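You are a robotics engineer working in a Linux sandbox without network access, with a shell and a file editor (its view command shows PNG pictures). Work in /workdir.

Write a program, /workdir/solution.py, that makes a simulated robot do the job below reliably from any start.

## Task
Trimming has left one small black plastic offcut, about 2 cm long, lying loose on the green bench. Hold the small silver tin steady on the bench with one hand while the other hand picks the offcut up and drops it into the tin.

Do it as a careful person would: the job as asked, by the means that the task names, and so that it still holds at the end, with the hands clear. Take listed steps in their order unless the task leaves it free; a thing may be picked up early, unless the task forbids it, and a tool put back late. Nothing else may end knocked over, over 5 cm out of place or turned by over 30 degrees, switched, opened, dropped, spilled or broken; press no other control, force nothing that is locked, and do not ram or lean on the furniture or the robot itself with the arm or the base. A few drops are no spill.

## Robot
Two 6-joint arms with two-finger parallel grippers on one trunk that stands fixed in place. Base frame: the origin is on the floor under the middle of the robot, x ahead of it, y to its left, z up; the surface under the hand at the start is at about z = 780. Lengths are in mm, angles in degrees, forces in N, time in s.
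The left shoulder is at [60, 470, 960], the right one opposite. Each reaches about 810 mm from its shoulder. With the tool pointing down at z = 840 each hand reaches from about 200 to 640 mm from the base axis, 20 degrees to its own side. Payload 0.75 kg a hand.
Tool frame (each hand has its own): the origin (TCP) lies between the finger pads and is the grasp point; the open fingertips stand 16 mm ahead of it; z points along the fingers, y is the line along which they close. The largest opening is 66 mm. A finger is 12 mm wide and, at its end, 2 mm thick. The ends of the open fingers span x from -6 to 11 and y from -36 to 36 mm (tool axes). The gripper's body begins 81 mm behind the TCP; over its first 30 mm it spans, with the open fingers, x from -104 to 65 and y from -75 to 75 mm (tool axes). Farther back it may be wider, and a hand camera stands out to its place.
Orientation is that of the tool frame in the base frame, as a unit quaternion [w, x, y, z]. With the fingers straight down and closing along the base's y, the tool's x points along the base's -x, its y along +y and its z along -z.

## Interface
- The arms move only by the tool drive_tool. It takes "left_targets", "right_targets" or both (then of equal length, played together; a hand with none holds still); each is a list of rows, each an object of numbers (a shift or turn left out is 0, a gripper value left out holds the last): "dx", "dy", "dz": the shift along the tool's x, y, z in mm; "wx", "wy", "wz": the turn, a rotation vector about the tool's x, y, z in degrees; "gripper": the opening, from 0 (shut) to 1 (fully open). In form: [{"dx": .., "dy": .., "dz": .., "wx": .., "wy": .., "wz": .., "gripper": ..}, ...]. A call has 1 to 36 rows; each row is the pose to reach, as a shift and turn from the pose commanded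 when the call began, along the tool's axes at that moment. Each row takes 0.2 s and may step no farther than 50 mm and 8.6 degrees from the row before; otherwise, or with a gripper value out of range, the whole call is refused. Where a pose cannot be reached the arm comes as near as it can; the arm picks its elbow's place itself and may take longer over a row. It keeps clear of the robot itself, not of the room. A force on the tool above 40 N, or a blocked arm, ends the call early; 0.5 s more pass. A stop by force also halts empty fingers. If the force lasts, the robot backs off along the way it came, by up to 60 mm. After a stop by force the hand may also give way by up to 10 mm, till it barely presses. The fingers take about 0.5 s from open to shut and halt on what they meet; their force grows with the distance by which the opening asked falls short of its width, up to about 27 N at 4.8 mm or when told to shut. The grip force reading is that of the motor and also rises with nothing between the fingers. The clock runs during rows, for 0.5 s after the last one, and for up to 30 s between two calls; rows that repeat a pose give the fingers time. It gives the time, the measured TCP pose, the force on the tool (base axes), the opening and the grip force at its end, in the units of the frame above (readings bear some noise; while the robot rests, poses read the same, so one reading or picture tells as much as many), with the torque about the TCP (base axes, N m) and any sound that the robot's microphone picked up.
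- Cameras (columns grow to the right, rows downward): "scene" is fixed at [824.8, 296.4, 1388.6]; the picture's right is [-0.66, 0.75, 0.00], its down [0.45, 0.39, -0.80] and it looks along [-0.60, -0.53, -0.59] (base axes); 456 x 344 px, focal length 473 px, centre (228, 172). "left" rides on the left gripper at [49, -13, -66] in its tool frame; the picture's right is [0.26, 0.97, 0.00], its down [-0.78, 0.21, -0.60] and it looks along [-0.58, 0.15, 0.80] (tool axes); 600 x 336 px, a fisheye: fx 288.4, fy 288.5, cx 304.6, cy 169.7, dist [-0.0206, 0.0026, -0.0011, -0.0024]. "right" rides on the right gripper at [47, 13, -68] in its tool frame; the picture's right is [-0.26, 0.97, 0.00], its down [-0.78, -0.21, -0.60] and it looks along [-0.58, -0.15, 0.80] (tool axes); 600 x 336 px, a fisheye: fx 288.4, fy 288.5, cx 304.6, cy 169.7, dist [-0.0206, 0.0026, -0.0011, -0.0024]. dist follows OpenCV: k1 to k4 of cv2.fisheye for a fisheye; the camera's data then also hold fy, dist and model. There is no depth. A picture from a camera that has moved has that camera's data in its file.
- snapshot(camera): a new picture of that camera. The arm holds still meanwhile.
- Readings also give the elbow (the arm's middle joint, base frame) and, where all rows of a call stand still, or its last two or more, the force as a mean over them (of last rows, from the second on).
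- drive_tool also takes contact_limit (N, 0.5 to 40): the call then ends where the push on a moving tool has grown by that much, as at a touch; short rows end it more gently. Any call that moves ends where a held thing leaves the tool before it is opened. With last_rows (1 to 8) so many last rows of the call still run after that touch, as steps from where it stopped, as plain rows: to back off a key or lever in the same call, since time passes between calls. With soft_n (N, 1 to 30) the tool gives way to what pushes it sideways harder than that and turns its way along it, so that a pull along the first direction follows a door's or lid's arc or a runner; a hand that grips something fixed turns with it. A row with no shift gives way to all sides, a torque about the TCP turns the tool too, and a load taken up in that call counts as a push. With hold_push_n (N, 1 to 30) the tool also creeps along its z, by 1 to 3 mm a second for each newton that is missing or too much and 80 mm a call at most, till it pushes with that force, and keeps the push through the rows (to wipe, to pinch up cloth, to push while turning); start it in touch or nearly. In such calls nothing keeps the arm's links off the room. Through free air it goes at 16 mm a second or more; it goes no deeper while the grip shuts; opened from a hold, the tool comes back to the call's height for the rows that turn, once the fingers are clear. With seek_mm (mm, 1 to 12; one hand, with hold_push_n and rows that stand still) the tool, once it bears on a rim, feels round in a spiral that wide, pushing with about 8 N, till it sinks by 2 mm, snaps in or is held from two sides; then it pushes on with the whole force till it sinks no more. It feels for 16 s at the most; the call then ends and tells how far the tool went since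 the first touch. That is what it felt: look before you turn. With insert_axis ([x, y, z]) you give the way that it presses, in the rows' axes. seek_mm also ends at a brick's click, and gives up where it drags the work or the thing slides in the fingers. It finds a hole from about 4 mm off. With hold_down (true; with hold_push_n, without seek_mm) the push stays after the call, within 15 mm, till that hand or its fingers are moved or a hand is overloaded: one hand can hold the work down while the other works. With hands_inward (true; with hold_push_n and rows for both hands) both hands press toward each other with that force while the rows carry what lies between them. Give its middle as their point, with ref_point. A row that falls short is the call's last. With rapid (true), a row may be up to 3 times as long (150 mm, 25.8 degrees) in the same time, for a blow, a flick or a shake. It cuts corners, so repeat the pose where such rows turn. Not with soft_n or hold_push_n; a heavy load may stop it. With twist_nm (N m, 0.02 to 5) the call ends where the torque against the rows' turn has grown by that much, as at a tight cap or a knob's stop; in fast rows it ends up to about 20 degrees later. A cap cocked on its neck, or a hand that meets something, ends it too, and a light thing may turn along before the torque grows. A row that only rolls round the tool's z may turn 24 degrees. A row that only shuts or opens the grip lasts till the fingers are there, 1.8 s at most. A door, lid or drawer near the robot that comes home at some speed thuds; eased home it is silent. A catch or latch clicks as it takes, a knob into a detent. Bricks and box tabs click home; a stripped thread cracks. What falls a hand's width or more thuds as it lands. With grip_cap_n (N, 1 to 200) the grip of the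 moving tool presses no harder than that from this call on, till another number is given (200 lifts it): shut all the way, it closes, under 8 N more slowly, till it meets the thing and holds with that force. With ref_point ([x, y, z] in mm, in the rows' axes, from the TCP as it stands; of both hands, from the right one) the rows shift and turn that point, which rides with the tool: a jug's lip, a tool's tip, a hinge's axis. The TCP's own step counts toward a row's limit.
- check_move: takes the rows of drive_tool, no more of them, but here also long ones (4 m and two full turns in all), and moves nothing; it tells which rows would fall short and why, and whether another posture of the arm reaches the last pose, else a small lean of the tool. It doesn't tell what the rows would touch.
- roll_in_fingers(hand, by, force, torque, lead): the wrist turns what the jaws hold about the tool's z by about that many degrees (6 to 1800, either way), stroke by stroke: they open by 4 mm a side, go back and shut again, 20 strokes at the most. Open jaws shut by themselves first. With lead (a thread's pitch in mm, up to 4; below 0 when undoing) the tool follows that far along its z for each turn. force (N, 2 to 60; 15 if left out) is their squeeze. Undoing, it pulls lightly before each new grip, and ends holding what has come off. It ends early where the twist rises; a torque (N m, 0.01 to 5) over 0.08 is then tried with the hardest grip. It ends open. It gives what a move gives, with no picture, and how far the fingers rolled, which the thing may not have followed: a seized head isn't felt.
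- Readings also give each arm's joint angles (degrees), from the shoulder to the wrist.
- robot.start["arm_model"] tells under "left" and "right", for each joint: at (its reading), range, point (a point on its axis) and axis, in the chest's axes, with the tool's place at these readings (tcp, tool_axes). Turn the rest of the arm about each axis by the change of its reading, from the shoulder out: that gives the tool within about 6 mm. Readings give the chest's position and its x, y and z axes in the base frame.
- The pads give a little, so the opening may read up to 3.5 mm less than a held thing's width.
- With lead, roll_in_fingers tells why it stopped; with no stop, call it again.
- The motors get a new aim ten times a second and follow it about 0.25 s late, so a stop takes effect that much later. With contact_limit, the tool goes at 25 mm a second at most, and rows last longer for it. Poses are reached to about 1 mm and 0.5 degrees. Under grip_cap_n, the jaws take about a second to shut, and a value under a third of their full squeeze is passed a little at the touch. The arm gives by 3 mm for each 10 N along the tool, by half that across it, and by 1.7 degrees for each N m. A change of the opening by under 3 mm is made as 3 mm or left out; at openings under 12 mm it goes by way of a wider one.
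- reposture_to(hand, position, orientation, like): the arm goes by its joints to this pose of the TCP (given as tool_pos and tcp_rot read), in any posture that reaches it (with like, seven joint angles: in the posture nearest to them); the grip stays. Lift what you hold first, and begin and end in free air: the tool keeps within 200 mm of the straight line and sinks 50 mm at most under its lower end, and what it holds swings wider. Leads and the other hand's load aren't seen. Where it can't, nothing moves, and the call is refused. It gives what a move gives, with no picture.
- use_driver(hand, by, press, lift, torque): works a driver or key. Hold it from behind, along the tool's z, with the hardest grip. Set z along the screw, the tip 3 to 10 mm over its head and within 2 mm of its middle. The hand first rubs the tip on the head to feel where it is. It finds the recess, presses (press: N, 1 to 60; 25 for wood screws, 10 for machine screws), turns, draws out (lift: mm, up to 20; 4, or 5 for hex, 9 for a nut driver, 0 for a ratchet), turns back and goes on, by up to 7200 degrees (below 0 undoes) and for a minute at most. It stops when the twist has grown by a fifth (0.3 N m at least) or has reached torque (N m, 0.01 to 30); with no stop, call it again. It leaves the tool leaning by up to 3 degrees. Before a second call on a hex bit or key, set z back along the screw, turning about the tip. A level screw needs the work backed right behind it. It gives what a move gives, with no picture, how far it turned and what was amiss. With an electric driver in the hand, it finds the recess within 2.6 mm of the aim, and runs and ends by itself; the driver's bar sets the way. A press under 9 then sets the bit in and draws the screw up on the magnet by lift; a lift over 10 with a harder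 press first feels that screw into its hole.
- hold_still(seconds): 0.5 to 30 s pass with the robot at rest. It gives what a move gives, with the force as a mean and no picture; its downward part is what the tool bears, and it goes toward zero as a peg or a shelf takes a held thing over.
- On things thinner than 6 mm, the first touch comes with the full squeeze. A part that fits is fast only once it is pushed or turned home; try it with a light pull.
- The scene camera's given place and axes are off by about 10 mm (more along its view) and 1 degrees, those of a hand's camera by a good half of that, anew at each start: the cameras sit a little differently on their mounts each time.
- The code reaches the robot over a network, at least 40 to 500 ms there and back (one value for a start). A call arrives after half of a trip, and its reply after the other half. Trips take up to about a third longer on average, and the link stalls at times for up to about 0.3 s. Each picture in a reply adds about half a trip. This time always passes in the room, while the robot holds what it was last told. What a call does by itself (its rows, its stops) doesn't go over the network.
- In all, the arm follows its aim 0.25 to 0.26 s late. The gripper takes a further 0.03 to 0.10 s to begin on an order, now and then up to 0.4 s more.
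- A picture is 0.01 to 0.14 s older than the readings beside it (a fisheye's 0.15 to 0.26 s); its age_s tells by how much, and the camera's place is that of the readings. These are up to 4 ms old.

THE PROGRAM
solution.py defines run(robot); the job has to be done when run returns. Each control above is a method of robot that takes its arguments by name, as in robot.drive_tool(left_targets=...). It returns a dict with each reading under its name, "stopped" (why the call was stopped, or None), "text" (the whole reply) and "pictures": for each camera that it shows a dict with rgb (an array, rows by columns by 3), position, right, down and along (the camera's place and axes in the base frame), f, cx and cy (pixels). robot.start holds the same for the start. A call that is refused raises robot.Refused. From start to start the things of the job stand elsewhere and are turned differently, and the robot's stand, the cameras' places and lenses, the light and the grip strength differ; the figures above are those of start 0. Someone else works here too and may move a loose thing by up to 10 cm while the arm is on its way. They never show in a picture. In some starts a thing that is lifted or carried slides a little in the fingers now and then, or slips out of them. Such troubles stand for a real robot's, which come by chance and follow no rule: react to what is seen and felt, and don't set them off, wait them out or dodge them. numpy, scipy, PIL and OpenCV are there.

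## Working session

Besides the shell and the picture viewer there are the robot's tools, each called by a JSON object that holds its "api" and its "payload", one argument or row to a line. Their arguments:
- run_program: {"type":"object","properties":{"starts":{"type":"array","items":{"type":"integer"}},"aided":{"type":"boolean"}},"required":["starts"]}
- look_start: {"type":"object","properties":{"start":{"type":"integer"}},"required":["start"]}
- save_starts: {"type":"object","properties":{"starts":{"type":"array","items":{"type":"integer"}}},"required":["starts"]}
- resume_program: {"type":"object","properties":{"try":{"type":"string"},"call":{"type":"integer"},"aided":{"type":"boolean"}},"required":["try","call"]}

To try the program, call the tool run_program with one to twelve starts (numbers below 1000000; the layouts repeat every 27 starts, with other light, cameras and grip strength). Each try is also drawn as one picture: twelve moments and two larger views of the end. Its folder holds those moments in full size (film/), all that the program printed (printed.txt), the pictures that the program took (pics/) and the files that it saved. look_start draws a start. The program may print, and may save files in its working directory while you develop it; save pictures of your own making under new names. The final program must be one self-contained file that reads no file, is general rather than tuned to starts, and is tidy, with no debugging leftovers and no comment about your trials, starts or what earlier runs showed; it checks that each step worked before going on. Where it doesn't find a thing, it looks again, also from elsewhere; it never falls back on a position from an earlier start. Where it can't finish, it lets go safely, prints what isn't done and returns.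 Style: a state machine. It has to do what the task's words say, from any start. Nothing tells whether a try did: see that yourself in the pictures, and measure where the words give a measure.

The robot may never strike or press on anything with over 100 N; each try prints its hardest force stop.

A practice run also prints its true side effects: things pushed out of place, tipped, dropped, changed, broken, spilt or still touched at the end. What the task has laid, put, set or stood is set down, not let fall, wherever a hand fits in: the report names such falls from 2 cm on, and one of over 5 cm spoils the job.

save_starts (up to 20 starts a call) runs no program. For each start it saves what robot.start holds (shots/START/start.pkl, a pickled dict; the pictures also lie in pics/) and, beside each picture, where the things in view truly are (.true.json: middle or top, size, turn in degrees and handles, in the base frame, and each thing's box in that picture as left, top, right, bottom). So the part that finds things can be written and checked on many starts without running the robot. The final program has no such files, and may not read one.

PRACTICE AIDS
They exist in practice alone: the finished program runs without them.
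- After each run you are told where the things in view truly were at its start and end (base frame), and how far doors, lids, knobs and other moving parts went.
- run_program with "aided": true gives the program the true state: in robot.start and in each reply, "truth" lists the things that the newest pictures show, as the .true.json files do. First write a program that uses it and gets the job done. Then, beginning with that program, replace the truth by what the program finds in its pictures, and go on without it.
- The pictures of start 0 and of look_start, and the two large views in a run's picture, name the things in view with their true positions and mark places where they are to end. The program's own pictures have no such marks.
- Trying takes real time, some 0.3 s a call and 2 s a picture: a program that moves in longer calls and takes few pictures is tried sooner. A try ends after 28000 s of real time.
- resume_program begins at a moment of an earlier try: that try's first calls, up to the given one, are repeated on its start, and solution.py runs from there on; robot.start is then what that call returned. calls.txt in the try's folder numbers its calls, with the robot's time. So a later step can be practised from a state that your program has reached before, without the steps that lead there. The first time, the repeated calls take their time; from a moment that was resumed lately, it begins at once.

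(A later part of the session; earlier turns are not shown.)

View /tmp/m0.png

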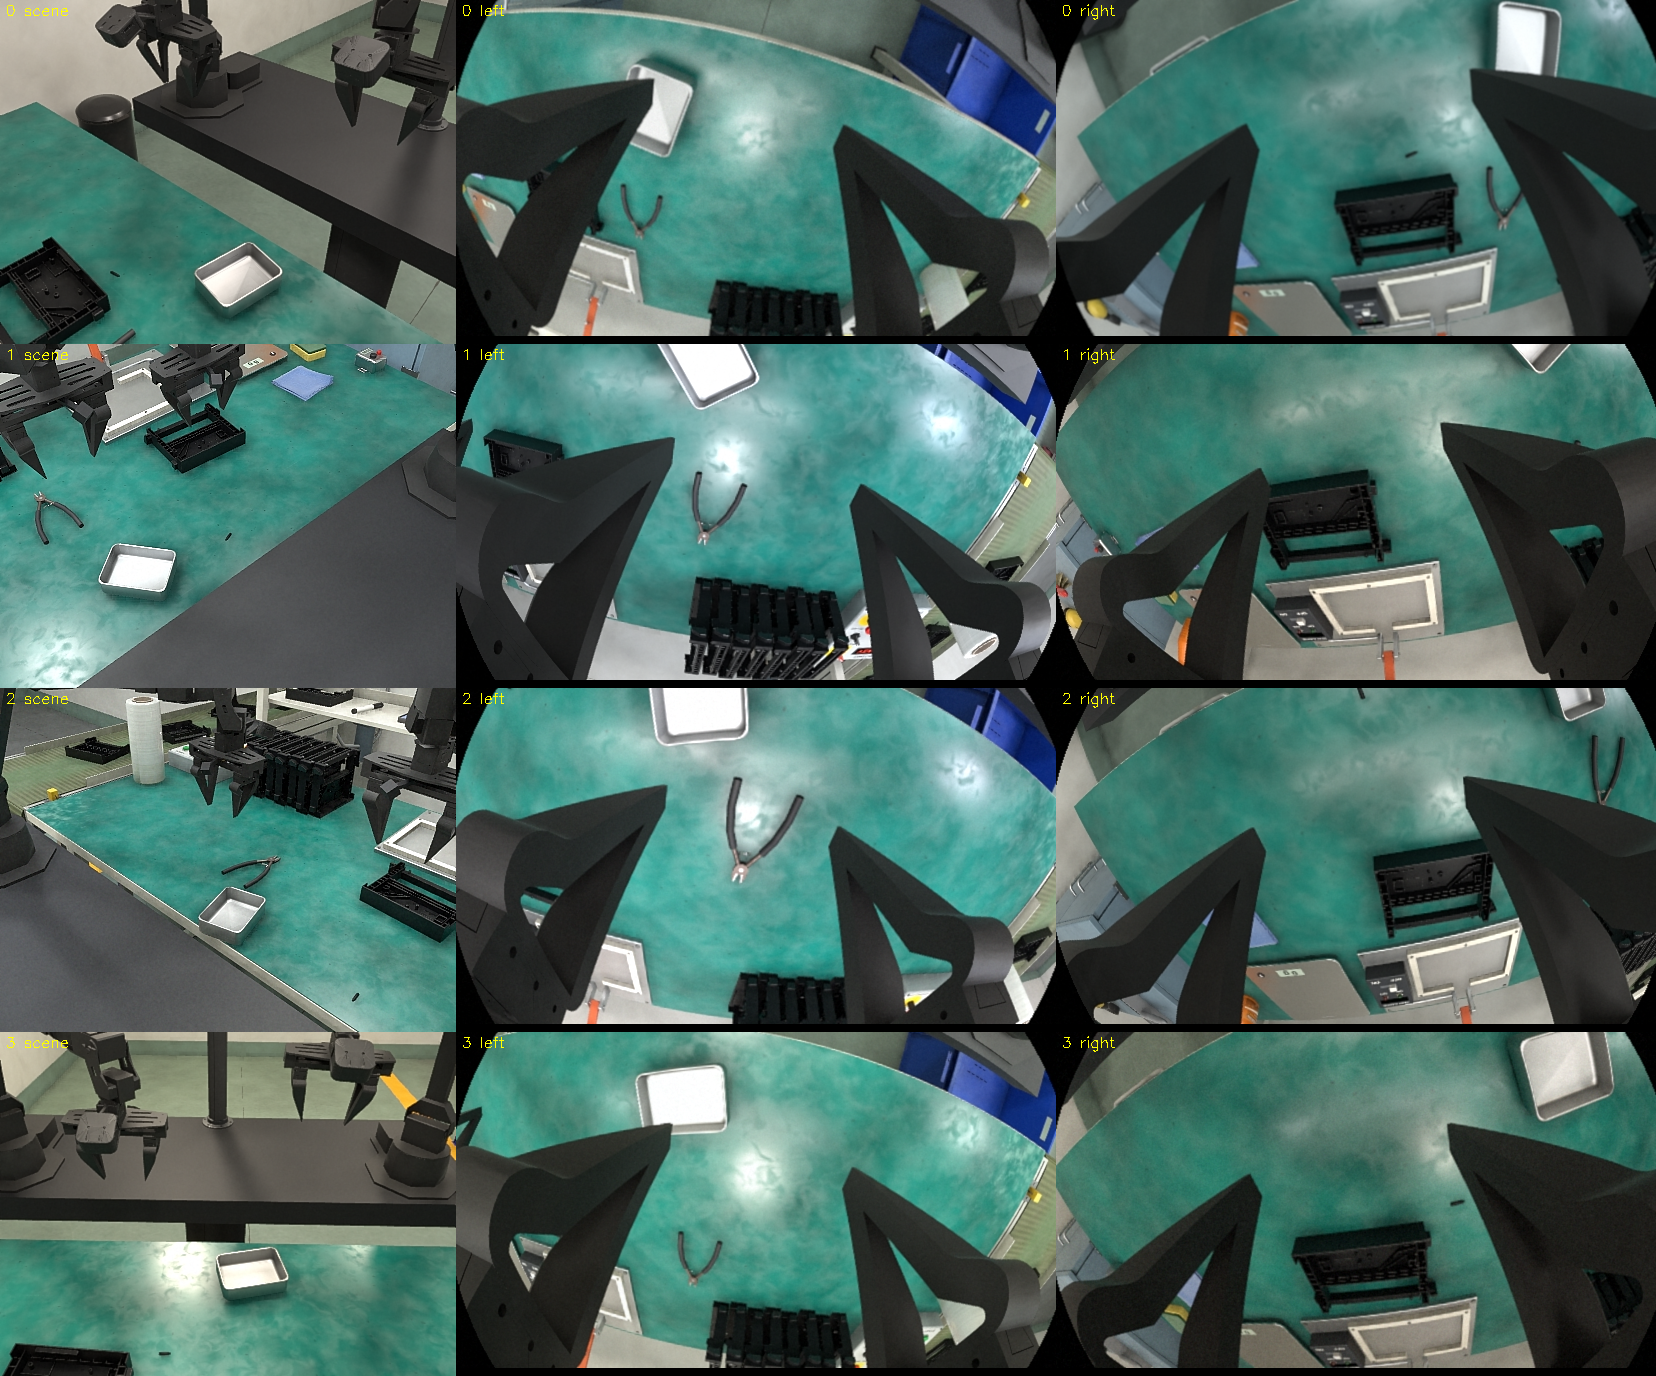

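View /tmp/m4.png

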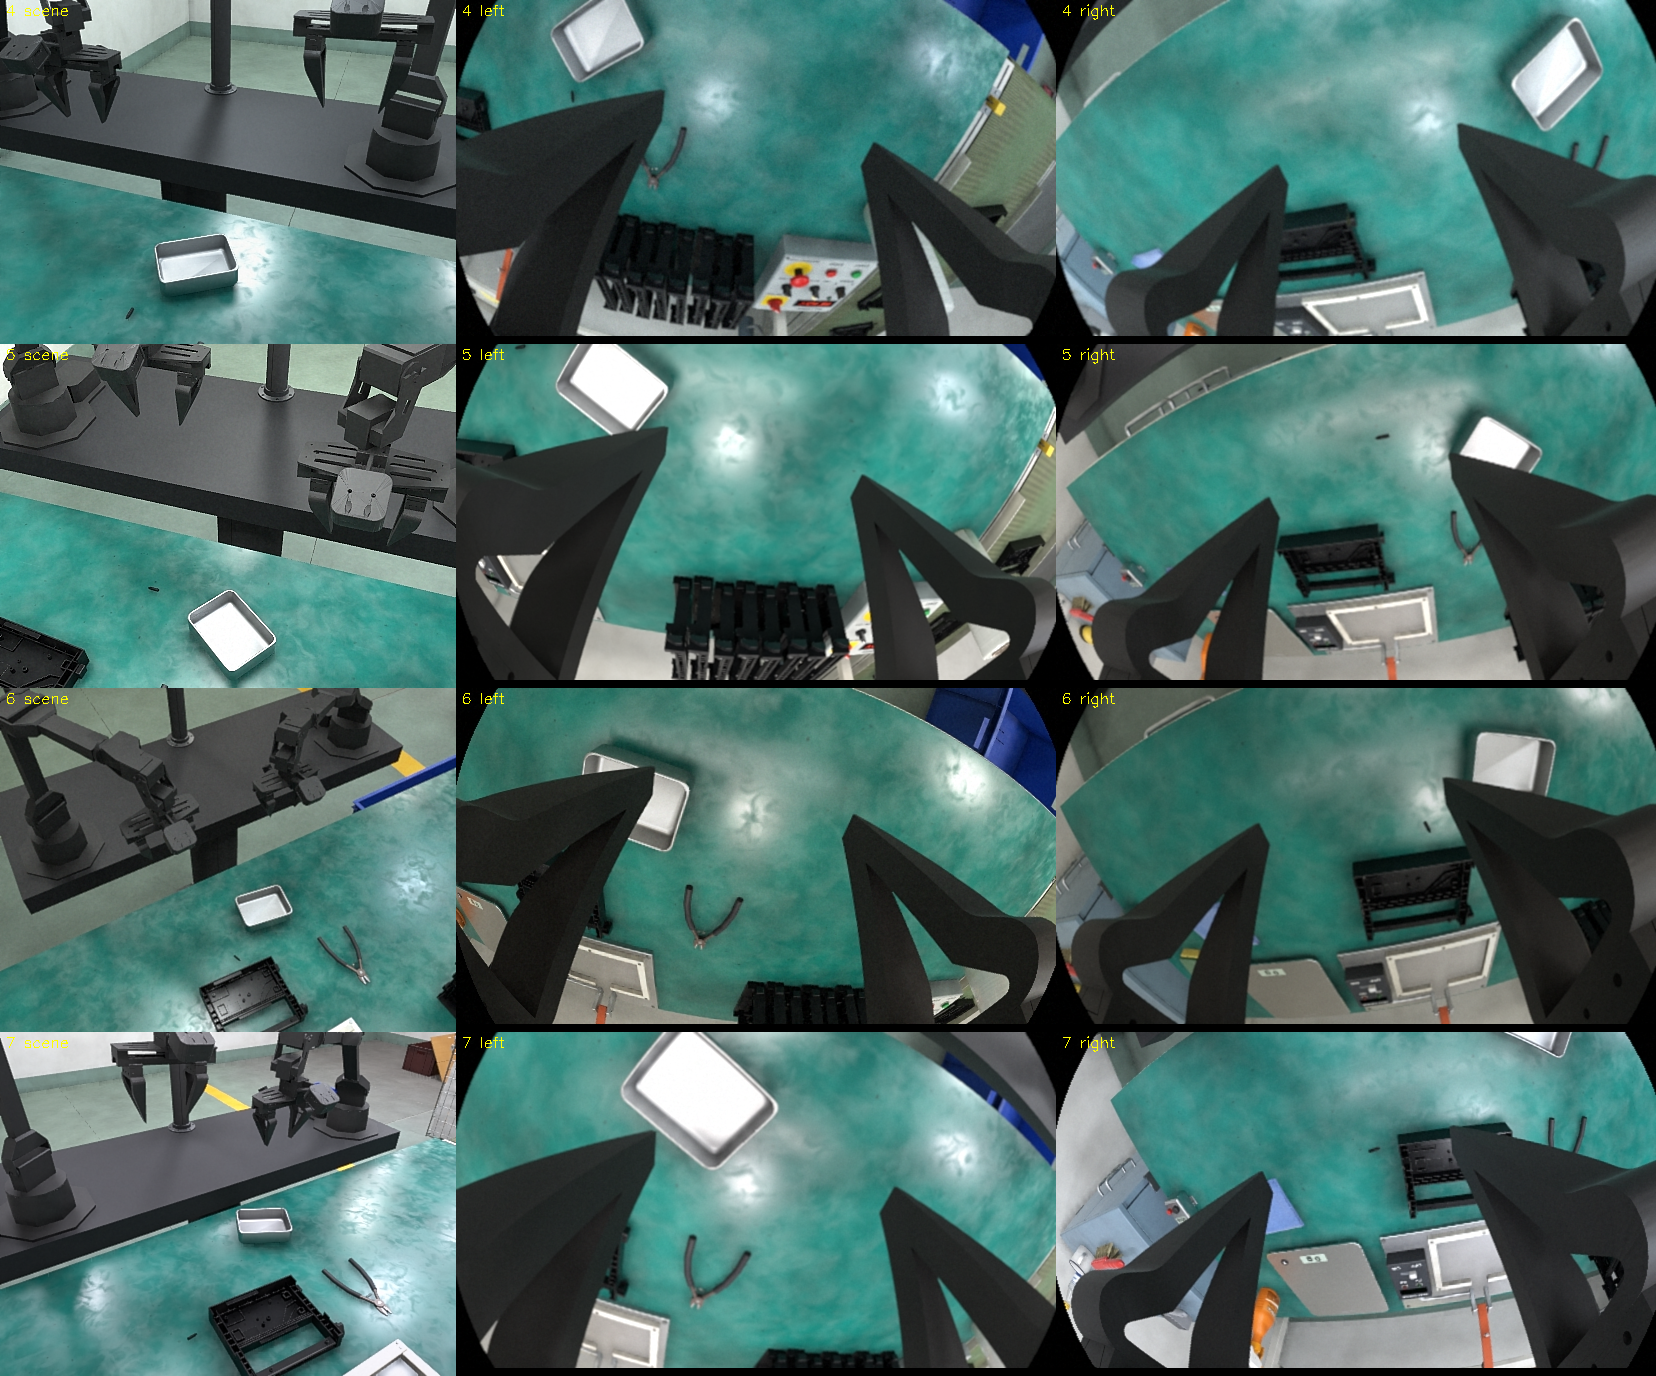

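```bash
cd /workdir; cat > t1.py <<'E'
import pickle,numpy as np,cv2
from scipy.spatial.transform import Rotation as Ro
np.set_printoptions(precision=2,suppress=True,linewidth=200)
tiles=[]
for s in range(27):
    d=pickle.load(open(f'shots/{s}/start.pkl','rb'))
    o=[]
    for h in ('left','right'):
        q=d[h+'_tcp_rot'];R=Ro.from_quat(q[1:]+q[:1]).as_matrix();p=np.array(d[h+'_tool_pos']);c=d['pictures'][h]
        o.append((R.T@(c['position']-p),R.T@c['along']))
    if s<6: print(s,o,d['left_width'])
    if s in (0,2,4,7):
        im=d['pictures']['right']['rgb'][40:200,150:480,::-1]
        im=(255*(im/255.)**.55).astype(np.uint8)
        tiles.append(cv2.resize(im,None,fx=2.4,fy=2.4,interpolation=cv2.INTER_CUBIC))
cv2.imwrite('/tmp/a.png',np.vstack([np.hstack(tiles[:2]),np.hstack(tiles[2:])]))
ims=[]
for s,(x0,y0) in ((5,(280,0)),(1,(0,0)),(3,(40,50)),(4,(290,0))):
    d=pickle.load(open(f'shots/{s}/start.pkl','rb'))
    im=d['pictures']['scene']['rgb'][y0:y0+230,x0:x0+165,::-1]
    im=(255*(im/255.)**.55).astype(np.uint8)
    ims.append(cv2.resize(im,None,fx=2.4,fy=2.4,interpolation=cv2.INTER_CUBIC))
cv2.imwrite('/tmp/b.png',np.hstack(ims))
E
python t1.py
```

```text
0 [(array([ 49.27, -12.44, -65.93]), array([-0.58,  0.15,  0.8 ])), (array([ 47.12,  13.65, -67.84]), array([-0.58, -0.15,  0.8 ]))] 66.0
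1 [(array([ 47.4 , -12.36, -67.12]), array([-0.58,  0.15,  0.8 ])), (array([ 47.28,  13.42, -67.97]), array([-0.57, -0.15,  0.8 ]))] 66.0
2 [(array([ 47.28, -12.12, -67.24]), array([-0.58,  0.15,  0.8 ])), (array([ 47.21,  13.46, -67.64]), array([-0.58, -0.15,  0.8 ]))] 66.0
3 [(array([ 47.57, -12.06, -67.13]), array([-0.58,  0.15,  0.8 ])), (array([ 47.11,  13.22, -67.85]), array([-0.58, -0.15,  0.8 ]))] 65.9
4 [(array([ 47.18, -11.49, -67.11]), array([-0.58,  0.15,  0.8 ])), (array([ 47.65,  13.25, -67.52]), array([-0.58, -0.15,  0.8 ]))] 65.9
5 [(array([ 47.42, -12.05, -67.52]), array([-0.57,  0.15,  0.8 ])), (array([ 47.24,  13.29, -67.79]), array([-0.58, -0.15,  0.8 ]))] 65.9
```

View /tmp/a.png

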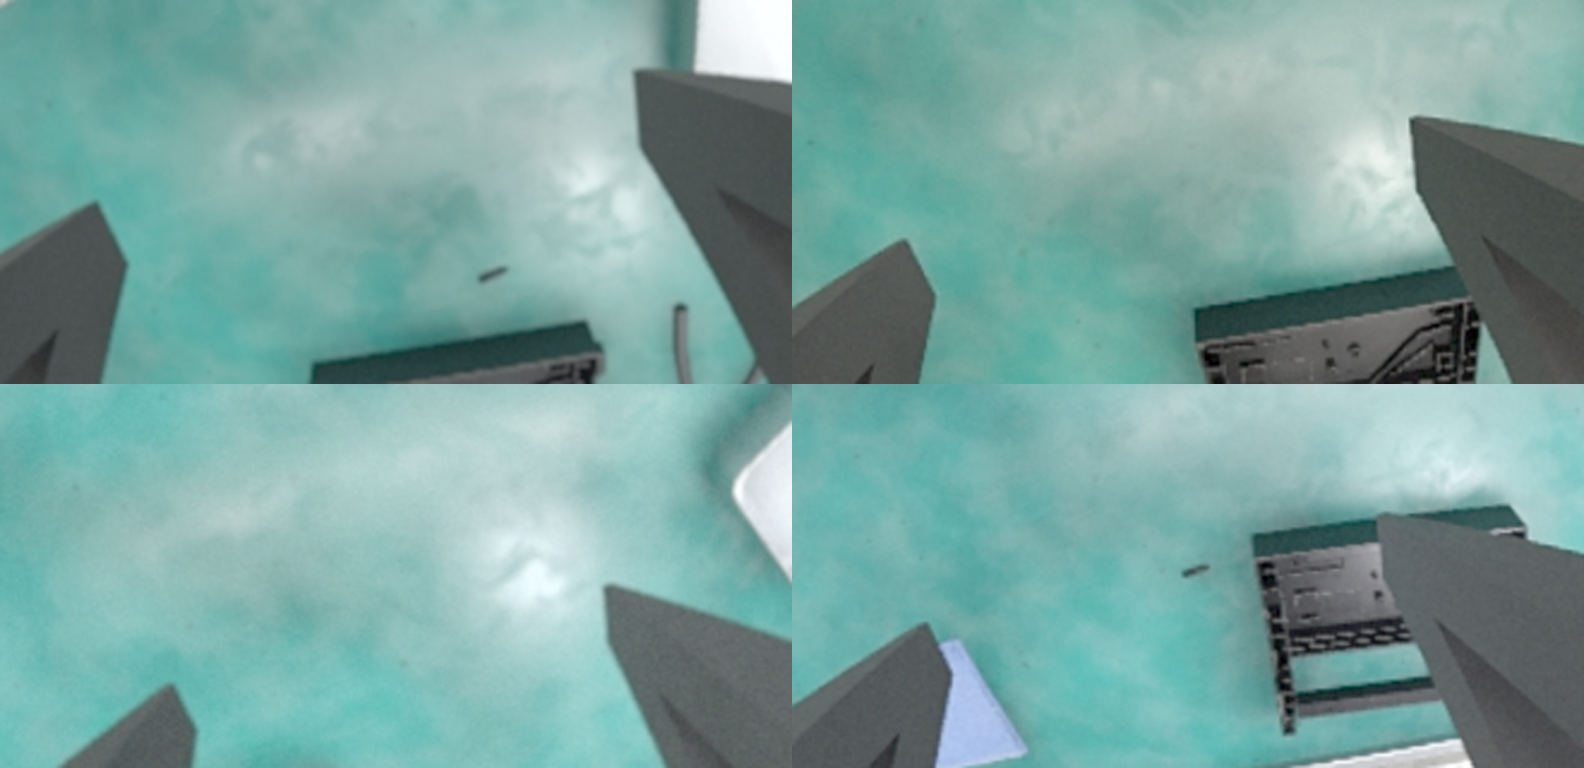

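View /tmp/b.png

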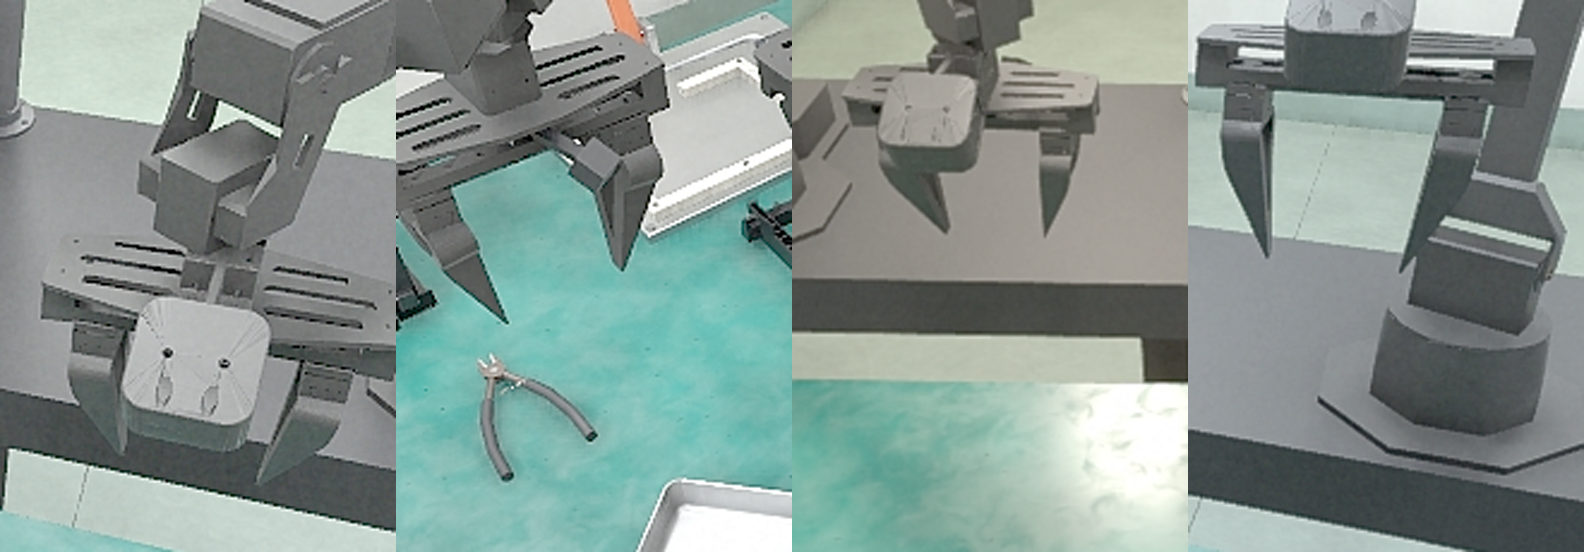

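```bash
cd /workdir; cat > solution.py <<'E'
import numpy as np, pickle
from scipy.spatial.transform import Rotation as Ro
DOWN=np.diag([-1.,1,-1])
def ori(yaw,lean=(0,0)):
    return Ro.from_rotvec([-lean[1],lean[0],0],degrees=True).as_matrix()@Ro.from_euler('z',yaw,degrees=True).as_matrix()@DOWN
class B:
    def __init__(s,r): s.r=r; s.last=r.start; s.log=[]
    def pose(s,h):
        q=s.last[h+'_tcp_rot']; return np.array(s.last[h+'_tool_pos']),Ro.from_quat(list(q[1:])+[q[0]]).as_matrix()
    def rows(s,h,p,R,g=None,step=35):
        p0,R0=s.pose(h); d=R0.T@(np.array(p)-p0); w=Ro.from_matrix(R0.T@R).as_rotvec(degrees=True)
        n=int(max(1,np.ceil(np.linalg.norm(d)/step),np.ceil(np.linalg.norm(w)/7)))
        rows=[dict(zip(('dx','dy','dz','wx','wy','wz'),map(float,np.r_[d,w]*(i+1)/n))) for i in range(n)]
        if g is not None:
            for r in rows: r['gripper']=g/66
        return rows
    def move(s,h,p,R,g=None,step=35,**k):
        s.last=s.r.drive_tool(**{h+'_targets':s.rows(h,p,R,g,step)},**k)
        print(h,'->',np.round(p,1),s.last[h+'_tool_pos'],s.last['stopped'],s.last[h+'_force'],s.last[h+'_width'],s.last[h+'_finger_force'],list(s.last['pictures']),s.last['t'])
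    def snap(s,h,tag):
        r=s.r.snapshot(camera=h); s.log.append((tag,h,r,dict(s.last,pictures=None))); return r
def run(robot):
    b=B(robot)
    T={t['name']:t for t in robot.start['truth']}
    print(robot.start['truth'])
    o=np.array(T['plastic offcut']['centre']); t=np.array(T['offcut tin']['centre'])
    oy=(T['plastic offcut']['yaw']+45)%180-45
    print(robot.check_move(right_targets=b.rows('right',[700,200,850],ori(0),step=300)))
    print(robot.check_move(right_targets=b.rows('right',b.pose('left')[0],ori(0),step=30)))
    b.move('left',[300,250,1000],ori(-40))
    print(b.last['text'])
    for yaw in (0,oy-45,oy+45,oy):
        b.move('right',[o[0],o[1],900],ori(yaw)); r=b.snap('right','yaw')
    print(r['text'],list(r))
    for g in (45,25,0):
        b.move('right',[o[0],o[1],900],ori(oy),g); b.snap('right','g')
    b.move('right',[o[0],o[1],840],ori(oy),28); b.snap('right','low')
    b.move('right',[o[0],o[1],808],ori(oy),28); b.snap('right','low')
    b.move('right',[o[0],o[1],790],ori(oy),28,step=2,contact_limit=3); b.snap('right','touch')
    print(b.last['text'])
    p,R=b.pose('right')
    b.move('right',p+[0,0,1],R)
    b.last=robot.drive_tool(right_targets=[{'gripper':0}]*3,grip_cap_n=12);print(b.last['text']); b.snap('right','shut')
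    b.move('right',p+[0,0,60],R); b.snap('right','lift'); b.snap('scene','lift')
    b.move('right',p+[0,0,8],R); b.move('right',p+[0,0,8],R,25);b.move('right',p+[0,0,120],R,66);b.snap('right','after')
    b.move('right',[300,-300,1000],ori(40))
    ty=(T['offcut tin']['yaw']+90)%90-90
    for yaw in (-60,0,ty):
        R=ori(yaw)
        b.move('left',np.r_[t[:2],890]+R[:,0]*20,R); b.snap('left','tin')
    for g in (45,25,0):
        b.move('left',b.pose('left')[0],R,g); b.snap('left','g')
    b.move('left',np.r_[t[:2],1000],R,66)
    pickle.dump(b.log,open('log.pkl','wb'))
E
```

```text
(no output)
```

{"api": "run_program", "payload": {
  "starts": [5],
  "aided": true
}}

```text
start 5: the program ran to its end; ended at 52 s after 47 calls; force stops 0; side effects: none; picture: runs/003_start5/film.png
truly, at the start (base frame, mm): offcut tin middle [437.0, 87.0, 797.0], turned -36.0 degrees; plastic offcut middle [386.0, -68.0, 783.0], turned 90.0 degrees; black nipper handle middle [606.0, 75.0, 785.0], turned to 20.0 degrees (shut 0.0, open 20.0); sprue nippers middle [613.0, 33.0, 785.0], turned 6.0 degrees; plastic frame middle [605.0, -193.0, 798.0], turned -94.0 degrees
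truly, at the end (base frame, mm): offcut tin middle [437.0, 87.0, 797.0], turned -36.0 degrees; plastic offcut middle [388.0, -68.0, 783.0], turned 93.0 degrees; black nipper handle middle [606.0, 75.0, 785.0], turned to 20.0 degrees (shut 0.0, open 20.0); sprue nippers middle [613.0, 33.0, 785.0], turned 6.0 degrees; plastic frame middle [605.0, -193.0, 798.0], turned -94.0 degrees; top drawer middle [426.0, -525.0, 650.0], slid to 0.0 (shut 0.0, open 380.0)
truly, parts that move: black nipper handle turns from 0 (shut) to 20 (open) degrees: 20 at the start, 20 to 20 on the way, 20 at the end; top drawer slides from 0 (shut) to 380 (open) mm: 0 at the start, 0 to 0 on the way, 0 at the end
.0]
right_ft_torque: [-0.3, 0.33, 0.04]
right_width: 28.0
right_finger_force: 0.1
right_joint angles: [50.9, 43.4, 0.0, 73.5, 0.1, 62.8, -39.3]
right_elbow: [216.8, -276.1, 1136.9]
right joints allow a turn about the tool's z of: [210.0, -130.0]
chest position: [-0.1, 0.1, 960.0]
chest axes: [[1.0, 0.0, 0.0], [0.0, 1.0, 0.0], [0.0, 0.0, 1.0]]
stopped in row 3 (right hand): the force on the tool changed by as much as was asked; the commanded pose now lies on the row's line, as far along as the tool got
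right -> [386.3 -68.1 802.3] [386.3, -68.1, 801.3] None [6.4, 6.6, -2.0] 28.0 0.0 [] 25.8
t: 28.6
left_tool_pos: [301.4, 249.0, 995.8]
left_tcp_rot: [-0.006, 0.338, 0.941, 0.002]
left_force: [1.0, -3.3, 3.0]
left_mean force: [1.79, -2.87, 2.48]
left_ft_torque: [0.32, 0.22, -0.03]
left_width: 65.9
left_finger_force: 0.1
left_joint angles: [42.4, -4.1, 0.0, 107.2, 0.1, 77.7, 2.9]
left_elbow: [87.8, 443.9, 1264.0]
right_tool_pos: [386.9, -67.1, 804.3]
right_tcp_rot: [-0.006, 0.708, -0.706, -0.002]
right_force: [5.5, 5.7, -0.6]
right_mean force: [5.88, 6.2, -0.99]
right_ft_torque: [-0.03, -0.04, 0.0]
right_width: 0.0
right_finger_force: 13.2
right_joint angles: [50.9, 43.1, 0.0, 73.5, 0.1, 62.8, -39.3]
right_elbow: [217.0, -276.9, 1138.0]
right joints allow a turn about the tool's z of: [210.0, -130.0]
chest position: [-0.1, 0.1, 960.0]
chest axes: [[1.0, 0.0, 0.0], [0.0, 1.0, 0.0], [0.0, 0.0, 1.0]]
right -> [386.3 -68.1 861.3] [383.1, -72.4, 844.6] None [-1.0, -1.8, -9.3] 0.0 13.4 [] 30.2
right -> [386.3 -68.1 809.3] [391.5, -61.6, 837.9] None [2.6, 3.3, 6.2] 0.0 13.0 [] 32.1
right -> [386.3 -68.1 809.3] [385.9, -68.2, 810.7] None [3.4, 3.6, 5.4] 25.1 0.0 [] 33.1
right -> [386.3 -68.1 921.3] [384.0, -70.8, 892.3] None [-2.2, -1.5, -8.3] 65.7 0.1 [] 34.6
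right -> [ 300 -300 1000] [300.5, -297.6, 1007.7] None [11.6, 8.1, 1.8] 65.7 0.0 [] 37.4
left -> [427.  104.3 890. ] [426.0, 107.6, 892.4] None [-14.2, 15.1, -2.5] 65.9 0.0 [] 39.6
left -> [417.  87. 890.] [419.2, 84.3, 889.1] None [-1.6, 3.3, 1.7] 65.9 0.0 [] 42.6
left -> [420.8  98.8 890. ] [418.2, 97.7, 874.3] None [15.9, -17.1, -1.5] 65.9 0.1 [] 45.0
left -> [418.2  97.7 874.3] [417.6, 98.9, 870.8] None [17.5, -18.3, -1.3] 44.9 0.2 [] 46.9
left -> [417.6  98.9 870.8] [418.1, 99.0, 871.1] None [16.5, -17.4, -3.4] 25.1 0.0 [] 48.3
left -> [418.1  99.  871.1] [418.0, 99.0, 870.9] None [16.1, -17.3, -3.3] 0.0 25.9 [] 49.7
left -> [ 437.   87. 1000.] [433.4, 88.7, 1019.6] None [-19.9, 18.7, -9.4] 65.8 0.0 [] 51.6
```

```bash
cd /workdir; ls runs/003_start5 runs/003_start5/pics | head -30; cut -c1-420 runs/003_start5/printed.txt | grep -v -E '^(left_|right_|chest)' | head -50; cut -c1-200 runs/003_start5/calls.txt | head -12
```

```text
runs/003_start5:
calls.txt
film
film.png
log.pkl
pics
printed.txt
solution.py

runs/003_start5/pics:
000_left.json
000_left.png
000_right.json
000_right.png
000_scene.json
000_scene.png
005_right.json
005_right.png
008_right.json
008_right.png
010_right.json
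010_right.png
013_right.json
013_right.png
015_right.json
015_right.png
017_right.json
017_right.png
020_right.json
020_right.png
[{'name': 'offcut tin', 'centre': [437.0, 87.0, 797.0], 'size': [90.0, 120.0, 35.0], 'yaw': -36.0, 'tilt': 0, 'foot_top_z': [780.0, 815.0]}, {'name': 'plastic offcut', 'centre': [386.0, -68.0, 783.0], 'size': [19.0, 6.0, 5.0], 'yaw': 90.0, 'tilt': 1, 'foot_top_z': [780.0, 785.0]}, {'name': 'black nipper handle', 'centre': [606.0, 75.0, 785.0], 'moves': 'turns', 'axis': [0.0, 0.0, -1.0], 'pivot': [660.0, 47.0, 785.0],
{'stopped': None, 'text': 'right hand would fall short: row 1, 2 (row 1: the arm is stretched; short by 171.0 mm and 0.0 degrees; no clear posture reaches the last pose from here)', 'right hand would fall short': 'row 1, 2 (row 1: the arm is stretched; short by 171.0 mm and 0.0 degrees; no clear posture reaches the last pose from here)', 'truth': [{'name': 'offcut tin', 'centre': [437.0, 87.0, 797.0], 'size': [90.0, 
{'stopped': None, 'text': 'right hand would fall short: row 3, 4, 5, 6, 7, 8, 9, 10, 11, 12 (row 3: the arm is stretched; short by 15.0 mm and 0.0 degrees; no clear posture reaches the last pose from here)', 'right hand would fall short': 'row 3, 4, 5, 6, 7, 8, 9, 10, 11, 12 (row 3: the arm is stretched; short by 15.0 mm and 0.0 degrees; no clear posture reaches the last pose from here)', 'truth': [{'name': 'offcut t
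left -> [ 300  250 1000] [301.5, 249.1, 995.8] None [12.2, -9.9, 2.2] 65.9 0.1 [] 2.5
t: 2.5
left joints allow a turn about the tool's z of: [170.0, -170.0]
right -> [386. -68. 900.] [383.5, -67.6, 909.7] None [-6.3, -5.2, 2.5] 65.9 0.0 [] 4.5
right -> [386. -68. 900.] [387.6, -66.7, 898.7] None [-1.9, -1.2, 3.6] 65.9 0.0 [] 7.1
right -> [386. -68. 900.] [387.4, -69.9, 894.9] None [-0.6, -2.1, 2.9] 65.9 0.1 [] 10.9
right -> [386. -68. 900.] [386.8, -69.0, 894.8] None [8.5, 7.9, 2.8] 65.9 0.0 [] 13.5
taken ['stopped', 'text', 'taken', 'truth', 'pictures']
right -> [386. -68. 900.] [385.3, -68.5, 894.8] None [-0.3, -2.4, -4.1] 44.9 0.0 [] 15.4
right -> [386. -68. 900.] [385.3, -68.5, 894.8] None [6.5, 8.9, -3.4] 25.1 0.1 [] 17.4
right -> [386. -68. 900.] [385.4, -68.1, 894.9] None [5.0, 5.3, -7.1] 0.0 26.1 [] 19.5
right -> [386. -68. 840.] [387.8, -61.4, 867.6] None [1.6, 3.4, 6.2] 28.0 0.1 [] 21.1
right -> [386. -68. 808.] [386.1, -66.2, 807.3] None [2.3, 3.8, 5.0] 28.0 0.0 [] 22.6
right -> [386. -68. 790.] [386.3, -68.1, 801.3] stopped in row 3 (right hand): the force on the tool changed by as much as was asked; the commanded pose now lies on the row's line, as far along as the tool got [10.9, 12.3, 0.0] 28.0 0.1 [] 24.4
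t: 24.4
right joints allow a turn about the tool's z of: [210.0, -130.0]
stopped in row 3 (right hand): the force on the tool changed by as much as was asked; the commanded pose now lies on the row's line, as far along as the tool got
right -> [386.3 -68.1 802.3] [386.3, -68.1, 801.3] None [6.4, 6.6, -2.0] 28.0 0.0 [] 25.8
t: 28.6
right joints allow a turn about the tool's z of: [210.0, -130.0]
right -> [386.3 -68.1 861.3] [383.1, -72.4, 844.6] None [-1.0, -1.8, -9.3] 0.0 13.4 [] 30.2
right -> [386.3 -68.1 809.3] [391.5, -61.6, 837.9] None [2.6, 3.3, 6.2] 0.0 13.0 [] 32.1
right -> [386.3 -68.1 809.3] [385.9, -68.2, 810.7] None [3.4, 3.6, 5.4] 25.1 0.0 [] 33.1
right -> [386.3 -68.1 921.3] [384.0, -70.8, 892.3] None [-2.2, -1.5, -8.3] 65.7 0.1 [] 34.6
right -> [ 300 -300 1000] [300.5, -297.6, 1007.7] None [11.6, 8.1, 1.8] 65.7 0.0 [] 37.4
left -> [427.  104.3 890. ] [426.0, 107.6, 892.4] None [-14.2, 15.1, -2.5] 65.9 0.0 [] 39.6
left -> [417.  87. 890.] [419.2, 84.3, 889.1] None [-1.6, 3.3, 1.7] 65.9 0.0 [] 42.6
left -> [420.8  98.8 890. ] [418.2, 97.7, 874.3] None [15.9, -17.1, -1.5] 65.9 0.1 [] 45.0
left -> [418.2  97.7 874.3] [417.6, 98.9, 870.8] None [17.5, -18.3, -1.3] 44.9 0.2 [] 46.9
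left -> [417.6  98.9 870.8] [418.1, 99.0, 871.1] None [16.5, -17.4, -3.4] 25.1 0.0 [] 48.3
left -> [418.1  99.  871.1] [418.0, 99.0, 870.9] None [16.1, -17.3, -3.3] 0.0 25.9 [] 49.7
left -> [ 437.   87. 1000.] [433.4, 88.7, 1019.6] None [-19.9, 18.7, -9.4] 65.8 0.0 [] 51.6
1 0.2 s check_move
2 0.4 s check_move
3 2.5 s drive_tool
4 4.5 s drive_tool
5 4.8 s snapshot
6 7.1 s drive_tool
7 7.4 s snapshot
8 10.9 s drive_tool
9 11.2 s snapshot
10 13.5 s drive_tool
11 13.8 s snapshot
12 15.4 s drive_tool
```

View /workdir/runs/003_start5/film.png

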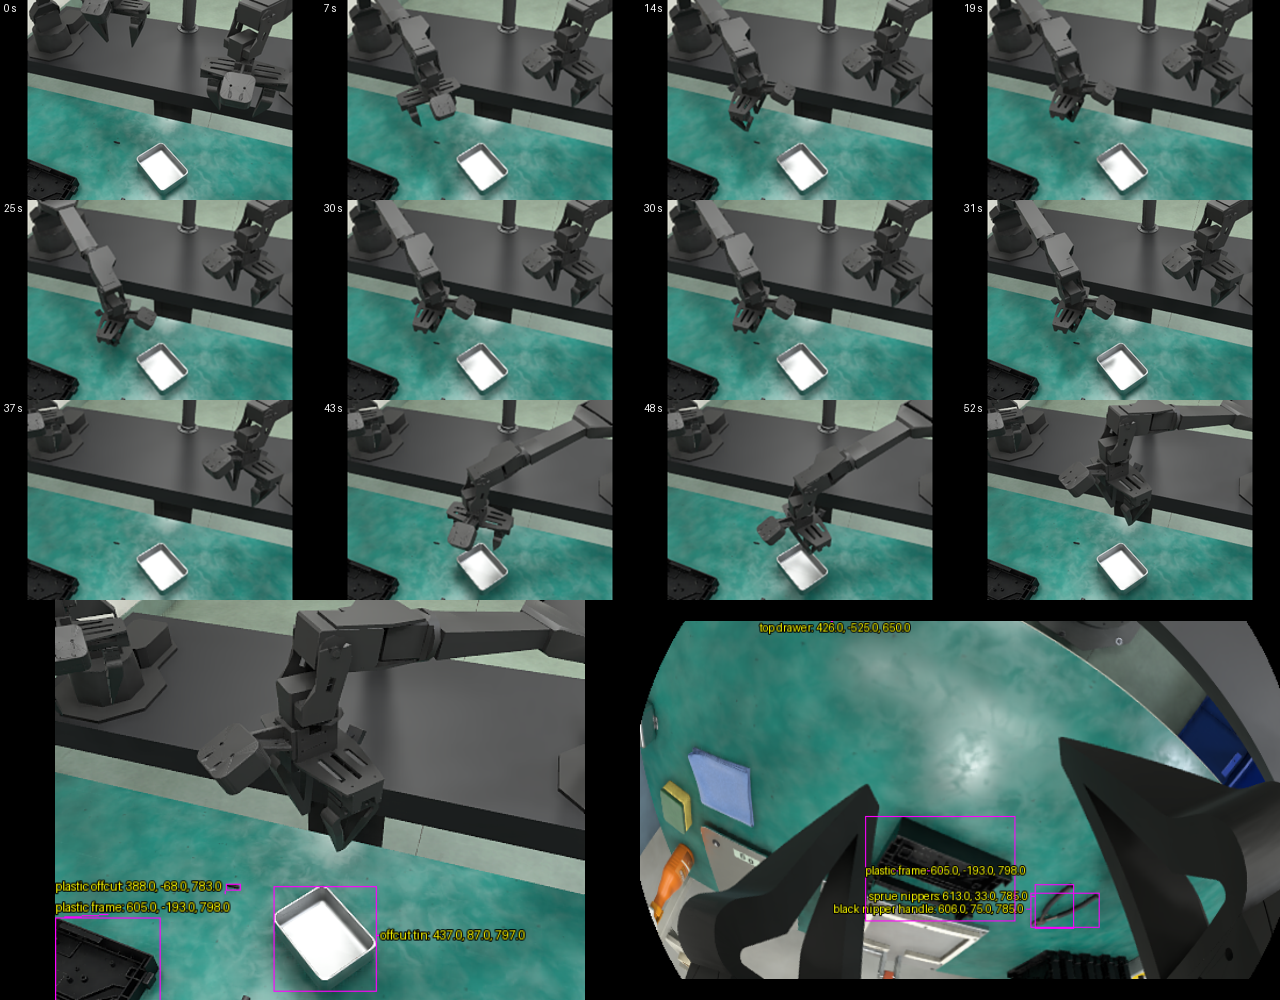

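```bash
cd /workdir; cat > base.py <<'E'
import numpy as np, pickle
from scipy.spatial.transform import Rotation as Ro
np.set_printoptions(precision=1,suppress=True,linewidth=200)
DOWN=np.diag([-1.,1,-1])
def ori(yaw,lean=(0,0)):
    return Ro.from_rotvec([-lean[1],lean[0],0],degrees=True).as_matrix()@Ro.from_euler('z',yaw,degrees=True).as_matrix()@DOWN
class B:
    def __init__(s,r):
        s.r=r; s.last=r.start; s.log=[]; s.cmd={h:s.pose(h) for h in ('left','right')}
    def pose(s,h):
        q=s.last[h+'_tcp_rot']; return np.array(s.last[h+'_tool_pos']),Ro.from_quat(list(q[1:])+[q[0]]).as_matrix()
    def rows(s,h,p,R,g=None,step=35,hold=0):
        p0,R0=s.cmd[h]; d=R0.T@(np.array(p)-p0); w=Ro.from_matrix(R0.T@R).as_rotvec(degrees=True)
        n=int(max(1,np.ceil(np.linalg.norm(d)/step),np.ceil(np.linalg.norm(w)/7)))
        rows=[dict(zip(('dx','dy','dz','wx','wy','wz'),map(float,np.r_[d,w]*min(n,i+1)/n))) for i in range(n+hold)]
        if g is not None:
            for r in rows: r['gripper']=g/66
        return rows
    def rep(s,h,tag):
        p,R=s.pose(h); pc,Rc=s.cmd[h]
        print(tag,'t',s.last['t'],'cmd',pc,'err',p-pc,Ro.from_matrix(R@Rc.T).as_rotvec(degrees=True),'F',s.last[h+'_force'],s.last.get(h+'_mean force'),'w',s.last[h+'_width'],s.last[h+'_finger_force'],(s.last['stopped'] or '')[:70])
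    def move(s,h,p,R,g=None,step=35,hold=0,**k):
        rows=s.rows(h,p,R,g,step,hold)
        s.last=s.r.drive_tool(**{h+'_targets':rows},**k); s.cmd[h]=(np.array(p,float),R)
        s.rep(h,f'{h[0]} move n={len(rows)}')
        if s.last['stopped']: s.cmd[h]=s.pose(h)
    def wait(s,h,t=.5):
        s.last=s.r.hold_still(seconds=t); s.rep(h,'   wait')
    def snap(s,h,tag):
        r=s.r.snapshot(camera=h); s.log.append((tag,h,r,dict(s.last,pictures=None))); return r
E
cat base.py > solution.py; cat >> solution.py <<'E'
def run(robot):
    b=B(robot); h='right'; R=ori(0)
    b.wait(h)
    b.move(h,[386,-168,900],R); b.wait(h); b.wait(h); b.wait(h,2)
    b.move(h,[386,-168,840],R); b.wait(h); b.wait(h); b.wait(h,2)
    b.move(h,[386,-168,900],R,step=10); b.wait(h); b.wait(h)
    b.move(h,[386,-168,840],R,hold=3); b.wait(h)
    b.move(h,[396,-168,840],R,hold=2); b.wait(h)
    b.move(h,[396,-165,840],R,hold=2); b.wait(h)
    b.move(h,[396,-165,838],R,hold=2); b.wait(h)
    b.move(h,[396,-165,812],R,0,step=8,hold=2); b.wait(h)
    for z in np.arange(806,786,-2.): b.move(h,[396,-165,z],R,hold=2)
    for z in (790,792,794,796,798,800,810): b.move(h,[396,-165,z],R,hold=2)
    for lim in (4,6,9):
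        b.move(h,[396,-165,785],R,step=2,contact_limit=lim); b.wait(h)
        b.move(h,[396,-165,815],R,step=10,hold=2)
    b.move(h,[396,-165,805],R,step=10,hold=2)
    b.last=robot.drive_tool(right_targets=[{}]*8,hold_push_n=4); b.rep(h,'push'); b.wait(h)
E
```

```text
(no output)
```

{"api": "run_program", "payload": {
  "starts": [5]
}}

```text
start 5: the program ran to its end; ended at 82 s after 51 calls; force stops 0; side effects: none; picture: runs/004_start5/film.png
truly, at the start (base frame, mm): offcut tin middle [437.0, 87.0, 797.0], turned -36.0 degrees; plastic offcut middle [386.0, -68.0, 783.0], turned 90.0 degrees; black nipper handle middle [606.0, 75.0, 785.0], turned to 20.0 degrees (shut 0.0, open 20.0); sprue nippers middle [613.0, 33.0, 785.0], turned 6.0 degrees; plastic frame middle [605.0, -193.0, 798.0], turned -94.0 degrees
truly, at the end (base frame, mm): offcut tin middle [437.0, 87.0, 797.0], turned -36.0 degrees; plastic offcut middle [386.0, -68.0, 783.0], turned 90.0 degrees; plastic frame middle [605.0, -193.0, 798.0], turned -94.0 degrees; sprue nippers middle [613.0, 33.0, 785.0], turned 6.0 degrees; black nipper handle middle [606.0, 75.0, 785.0], turned to 20.0 degrees (shut 0.0, open 20.0); gauge switch middle [810.0, -312.0, 833.0], slid to 0.0 (shut 0.0, open 18.0)
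truly, parts that move: black nipper handle turns from 0 (shut) to 20 (open) degrees: 20 at the start, 20 to 20 on the way, 20 at the end; top drawer slides from 0 (shut) to 380 (open) mm: 0 at the start, 0 to 0 on the way, 0 at the end; gauge switch slides from 0 (shut) to 18 (open) mm: 0 at the start, 0 to 0 on the way, 0 at the end
 n=3 t 50.8 cmd [ 396. -165.  792.] err [2.8 3.4 5.8] [ 1.1 -0.7  0.2] F [-1.2, -3.3, 3.6] [-1.32, -2.18, 4.04] w 0.0 25.7 
r move n=3 t 52.1 cmd [ 396. -165.  794.] err [2.8 3.4 3.8] [ 1.1 -0.7  0.2] F [-2.1, -2.9, 3.1] [-1.51, -2.12, 2.62] w 0.0 25.9 
r move n=3 t 54.5 cmd [ 396. -165.  796.] err [-0.8 -0.1  1.8] [0.1 0.3 0.2] F [-3.1, -2.1, -3.4] [-0.29, 0.32, -0.54] w 0.0 26.2 
r move n=3 t 55.9 cmd [ 396. -165.  798.] err [-1.9 -0.7 -0.1] [-0.1  0.7  0.2] F [-7.1, -4.2, -5.1] [-5.97, -5.04, -5.06] w 0.0 26.1 
r move n=3 t 57.3 cmd [ 396. -165.  800.] err [-2.1 -0.9 -2. ] [-0.2  0.7  0.2] F [-6.5, -6.3, -4.8] [-5.72, -5.49, -5.18] w 0.0 25.6 
r move n=3 t 58.7 cmd [ 396. -165.  810.] err [-3.3 -2.2 -7.7] [-0.7  1.3  0.2] F [0.6, 1.5, -9.3] [-0.82, -0.82, -9.97] w 0.0 25.8 
r move n=13 t 61.7 cmd [ 396. -165.  785.] err [ 1.4  2.1 17.2] [ 0.6 -0.1  0.2] F [-3.6, -2.7, -1.1] None w 0.0 26.5 stopped in row 11 (right hand): the force on the tool changed by as mu
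   wait t 63.0 cmd [ 397.4 -162.9  802.2] err [0. 0. 0.] [-0.1 -0.  -0. ] F [2.3, 2.2, 0.4] [0.82, 0.48, -0.51] w 0.0 25.8 
r move n=4 t 64.6 cmd [ 396. -165.  815.] err [ -4.2  -3.4 -12.7] [-1.   1.5 -0.3] F [2.5, 3.5, -9.8] [3.62, 2.8, -8.85] w 0.0 25.7 
r move n=15 t 67.2 cmd [ 396. -165.  785.] err [ 0.2  0.5 17.1] [ 0.1  0.3 -0.3] F [1.0, -0.3, 0.4] None w 0.0 25.8 stopped in row 9 (right hand): the force on the tool changed by as muc
   wait t 68.5 cmd [ 396.2 -164.5  802.1] err [0. 0. 0.] [0. 0. 0.] F [0.9, 0.1, -0.3] [1.29, 0.32, -0.73] w 0.0 25.4 
r move n=4 t 70.2 cmd [ 396. -165.  815.] err [ -2.1  -3.5 -11.9] [-1.1  0.8  0.1] F [8.7, 7.7, -8.0] [9.44, 6.92, -8.33] w 0.0 26.1 
r move n=15 t 74.0 cmd [ 396. -165.  785.] err [ 2.2  1.7 12.9] [ 0.3 -0.8  0.2] F [-2.5, -1.5, 0.9] None w 0.0 25.4 stopped in row 15 (right hand): the force on the tool changed by as mu
   wait t 75.3 cmd [ 398.2 -163.3  797.9] err [0. 0. 0.] [0. 0. 0.] F [-1.7, -2.0, 1.9] [-2.44, -1.74, 1.09] w 0.0 25.9 
r move n=4 t 76.9 cmd [ 396. -165.  815.] err [ -4.   -3.7 -13.1] [-1.1  1.   0.3] F [0.3, 2.0, -9.9] [1.51, 1.88, -9.28] w 0.0 26.3 
r move n=3 t 78.2 cmd [ 396. -165.  805.] err [-1.7 -1.6 -3.1] [-0.6  0.3  0.3] F [1.3, 1.4, -2.7] [0.82, 1.48, -1.46] w 0.0 25.5 
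push t 80.6 cmd [ 396. -165.  805.] err [ 2.6  2.7 -7.2] [ 0.6 -0.9  0.3] F [2.2, 1.4, 15.7] [-0.2, 0.35, 5.37] w 0.0 26.2 
   wait t 81.9 cmd [ 396. -165.  805.] err [ 2.6  2.7 -7.2] [ 0.6 -0.9  0.3] F [1.7, 1.9, 14.6] [2.29, 2.28, 15.18] w 0.0 25.0
```

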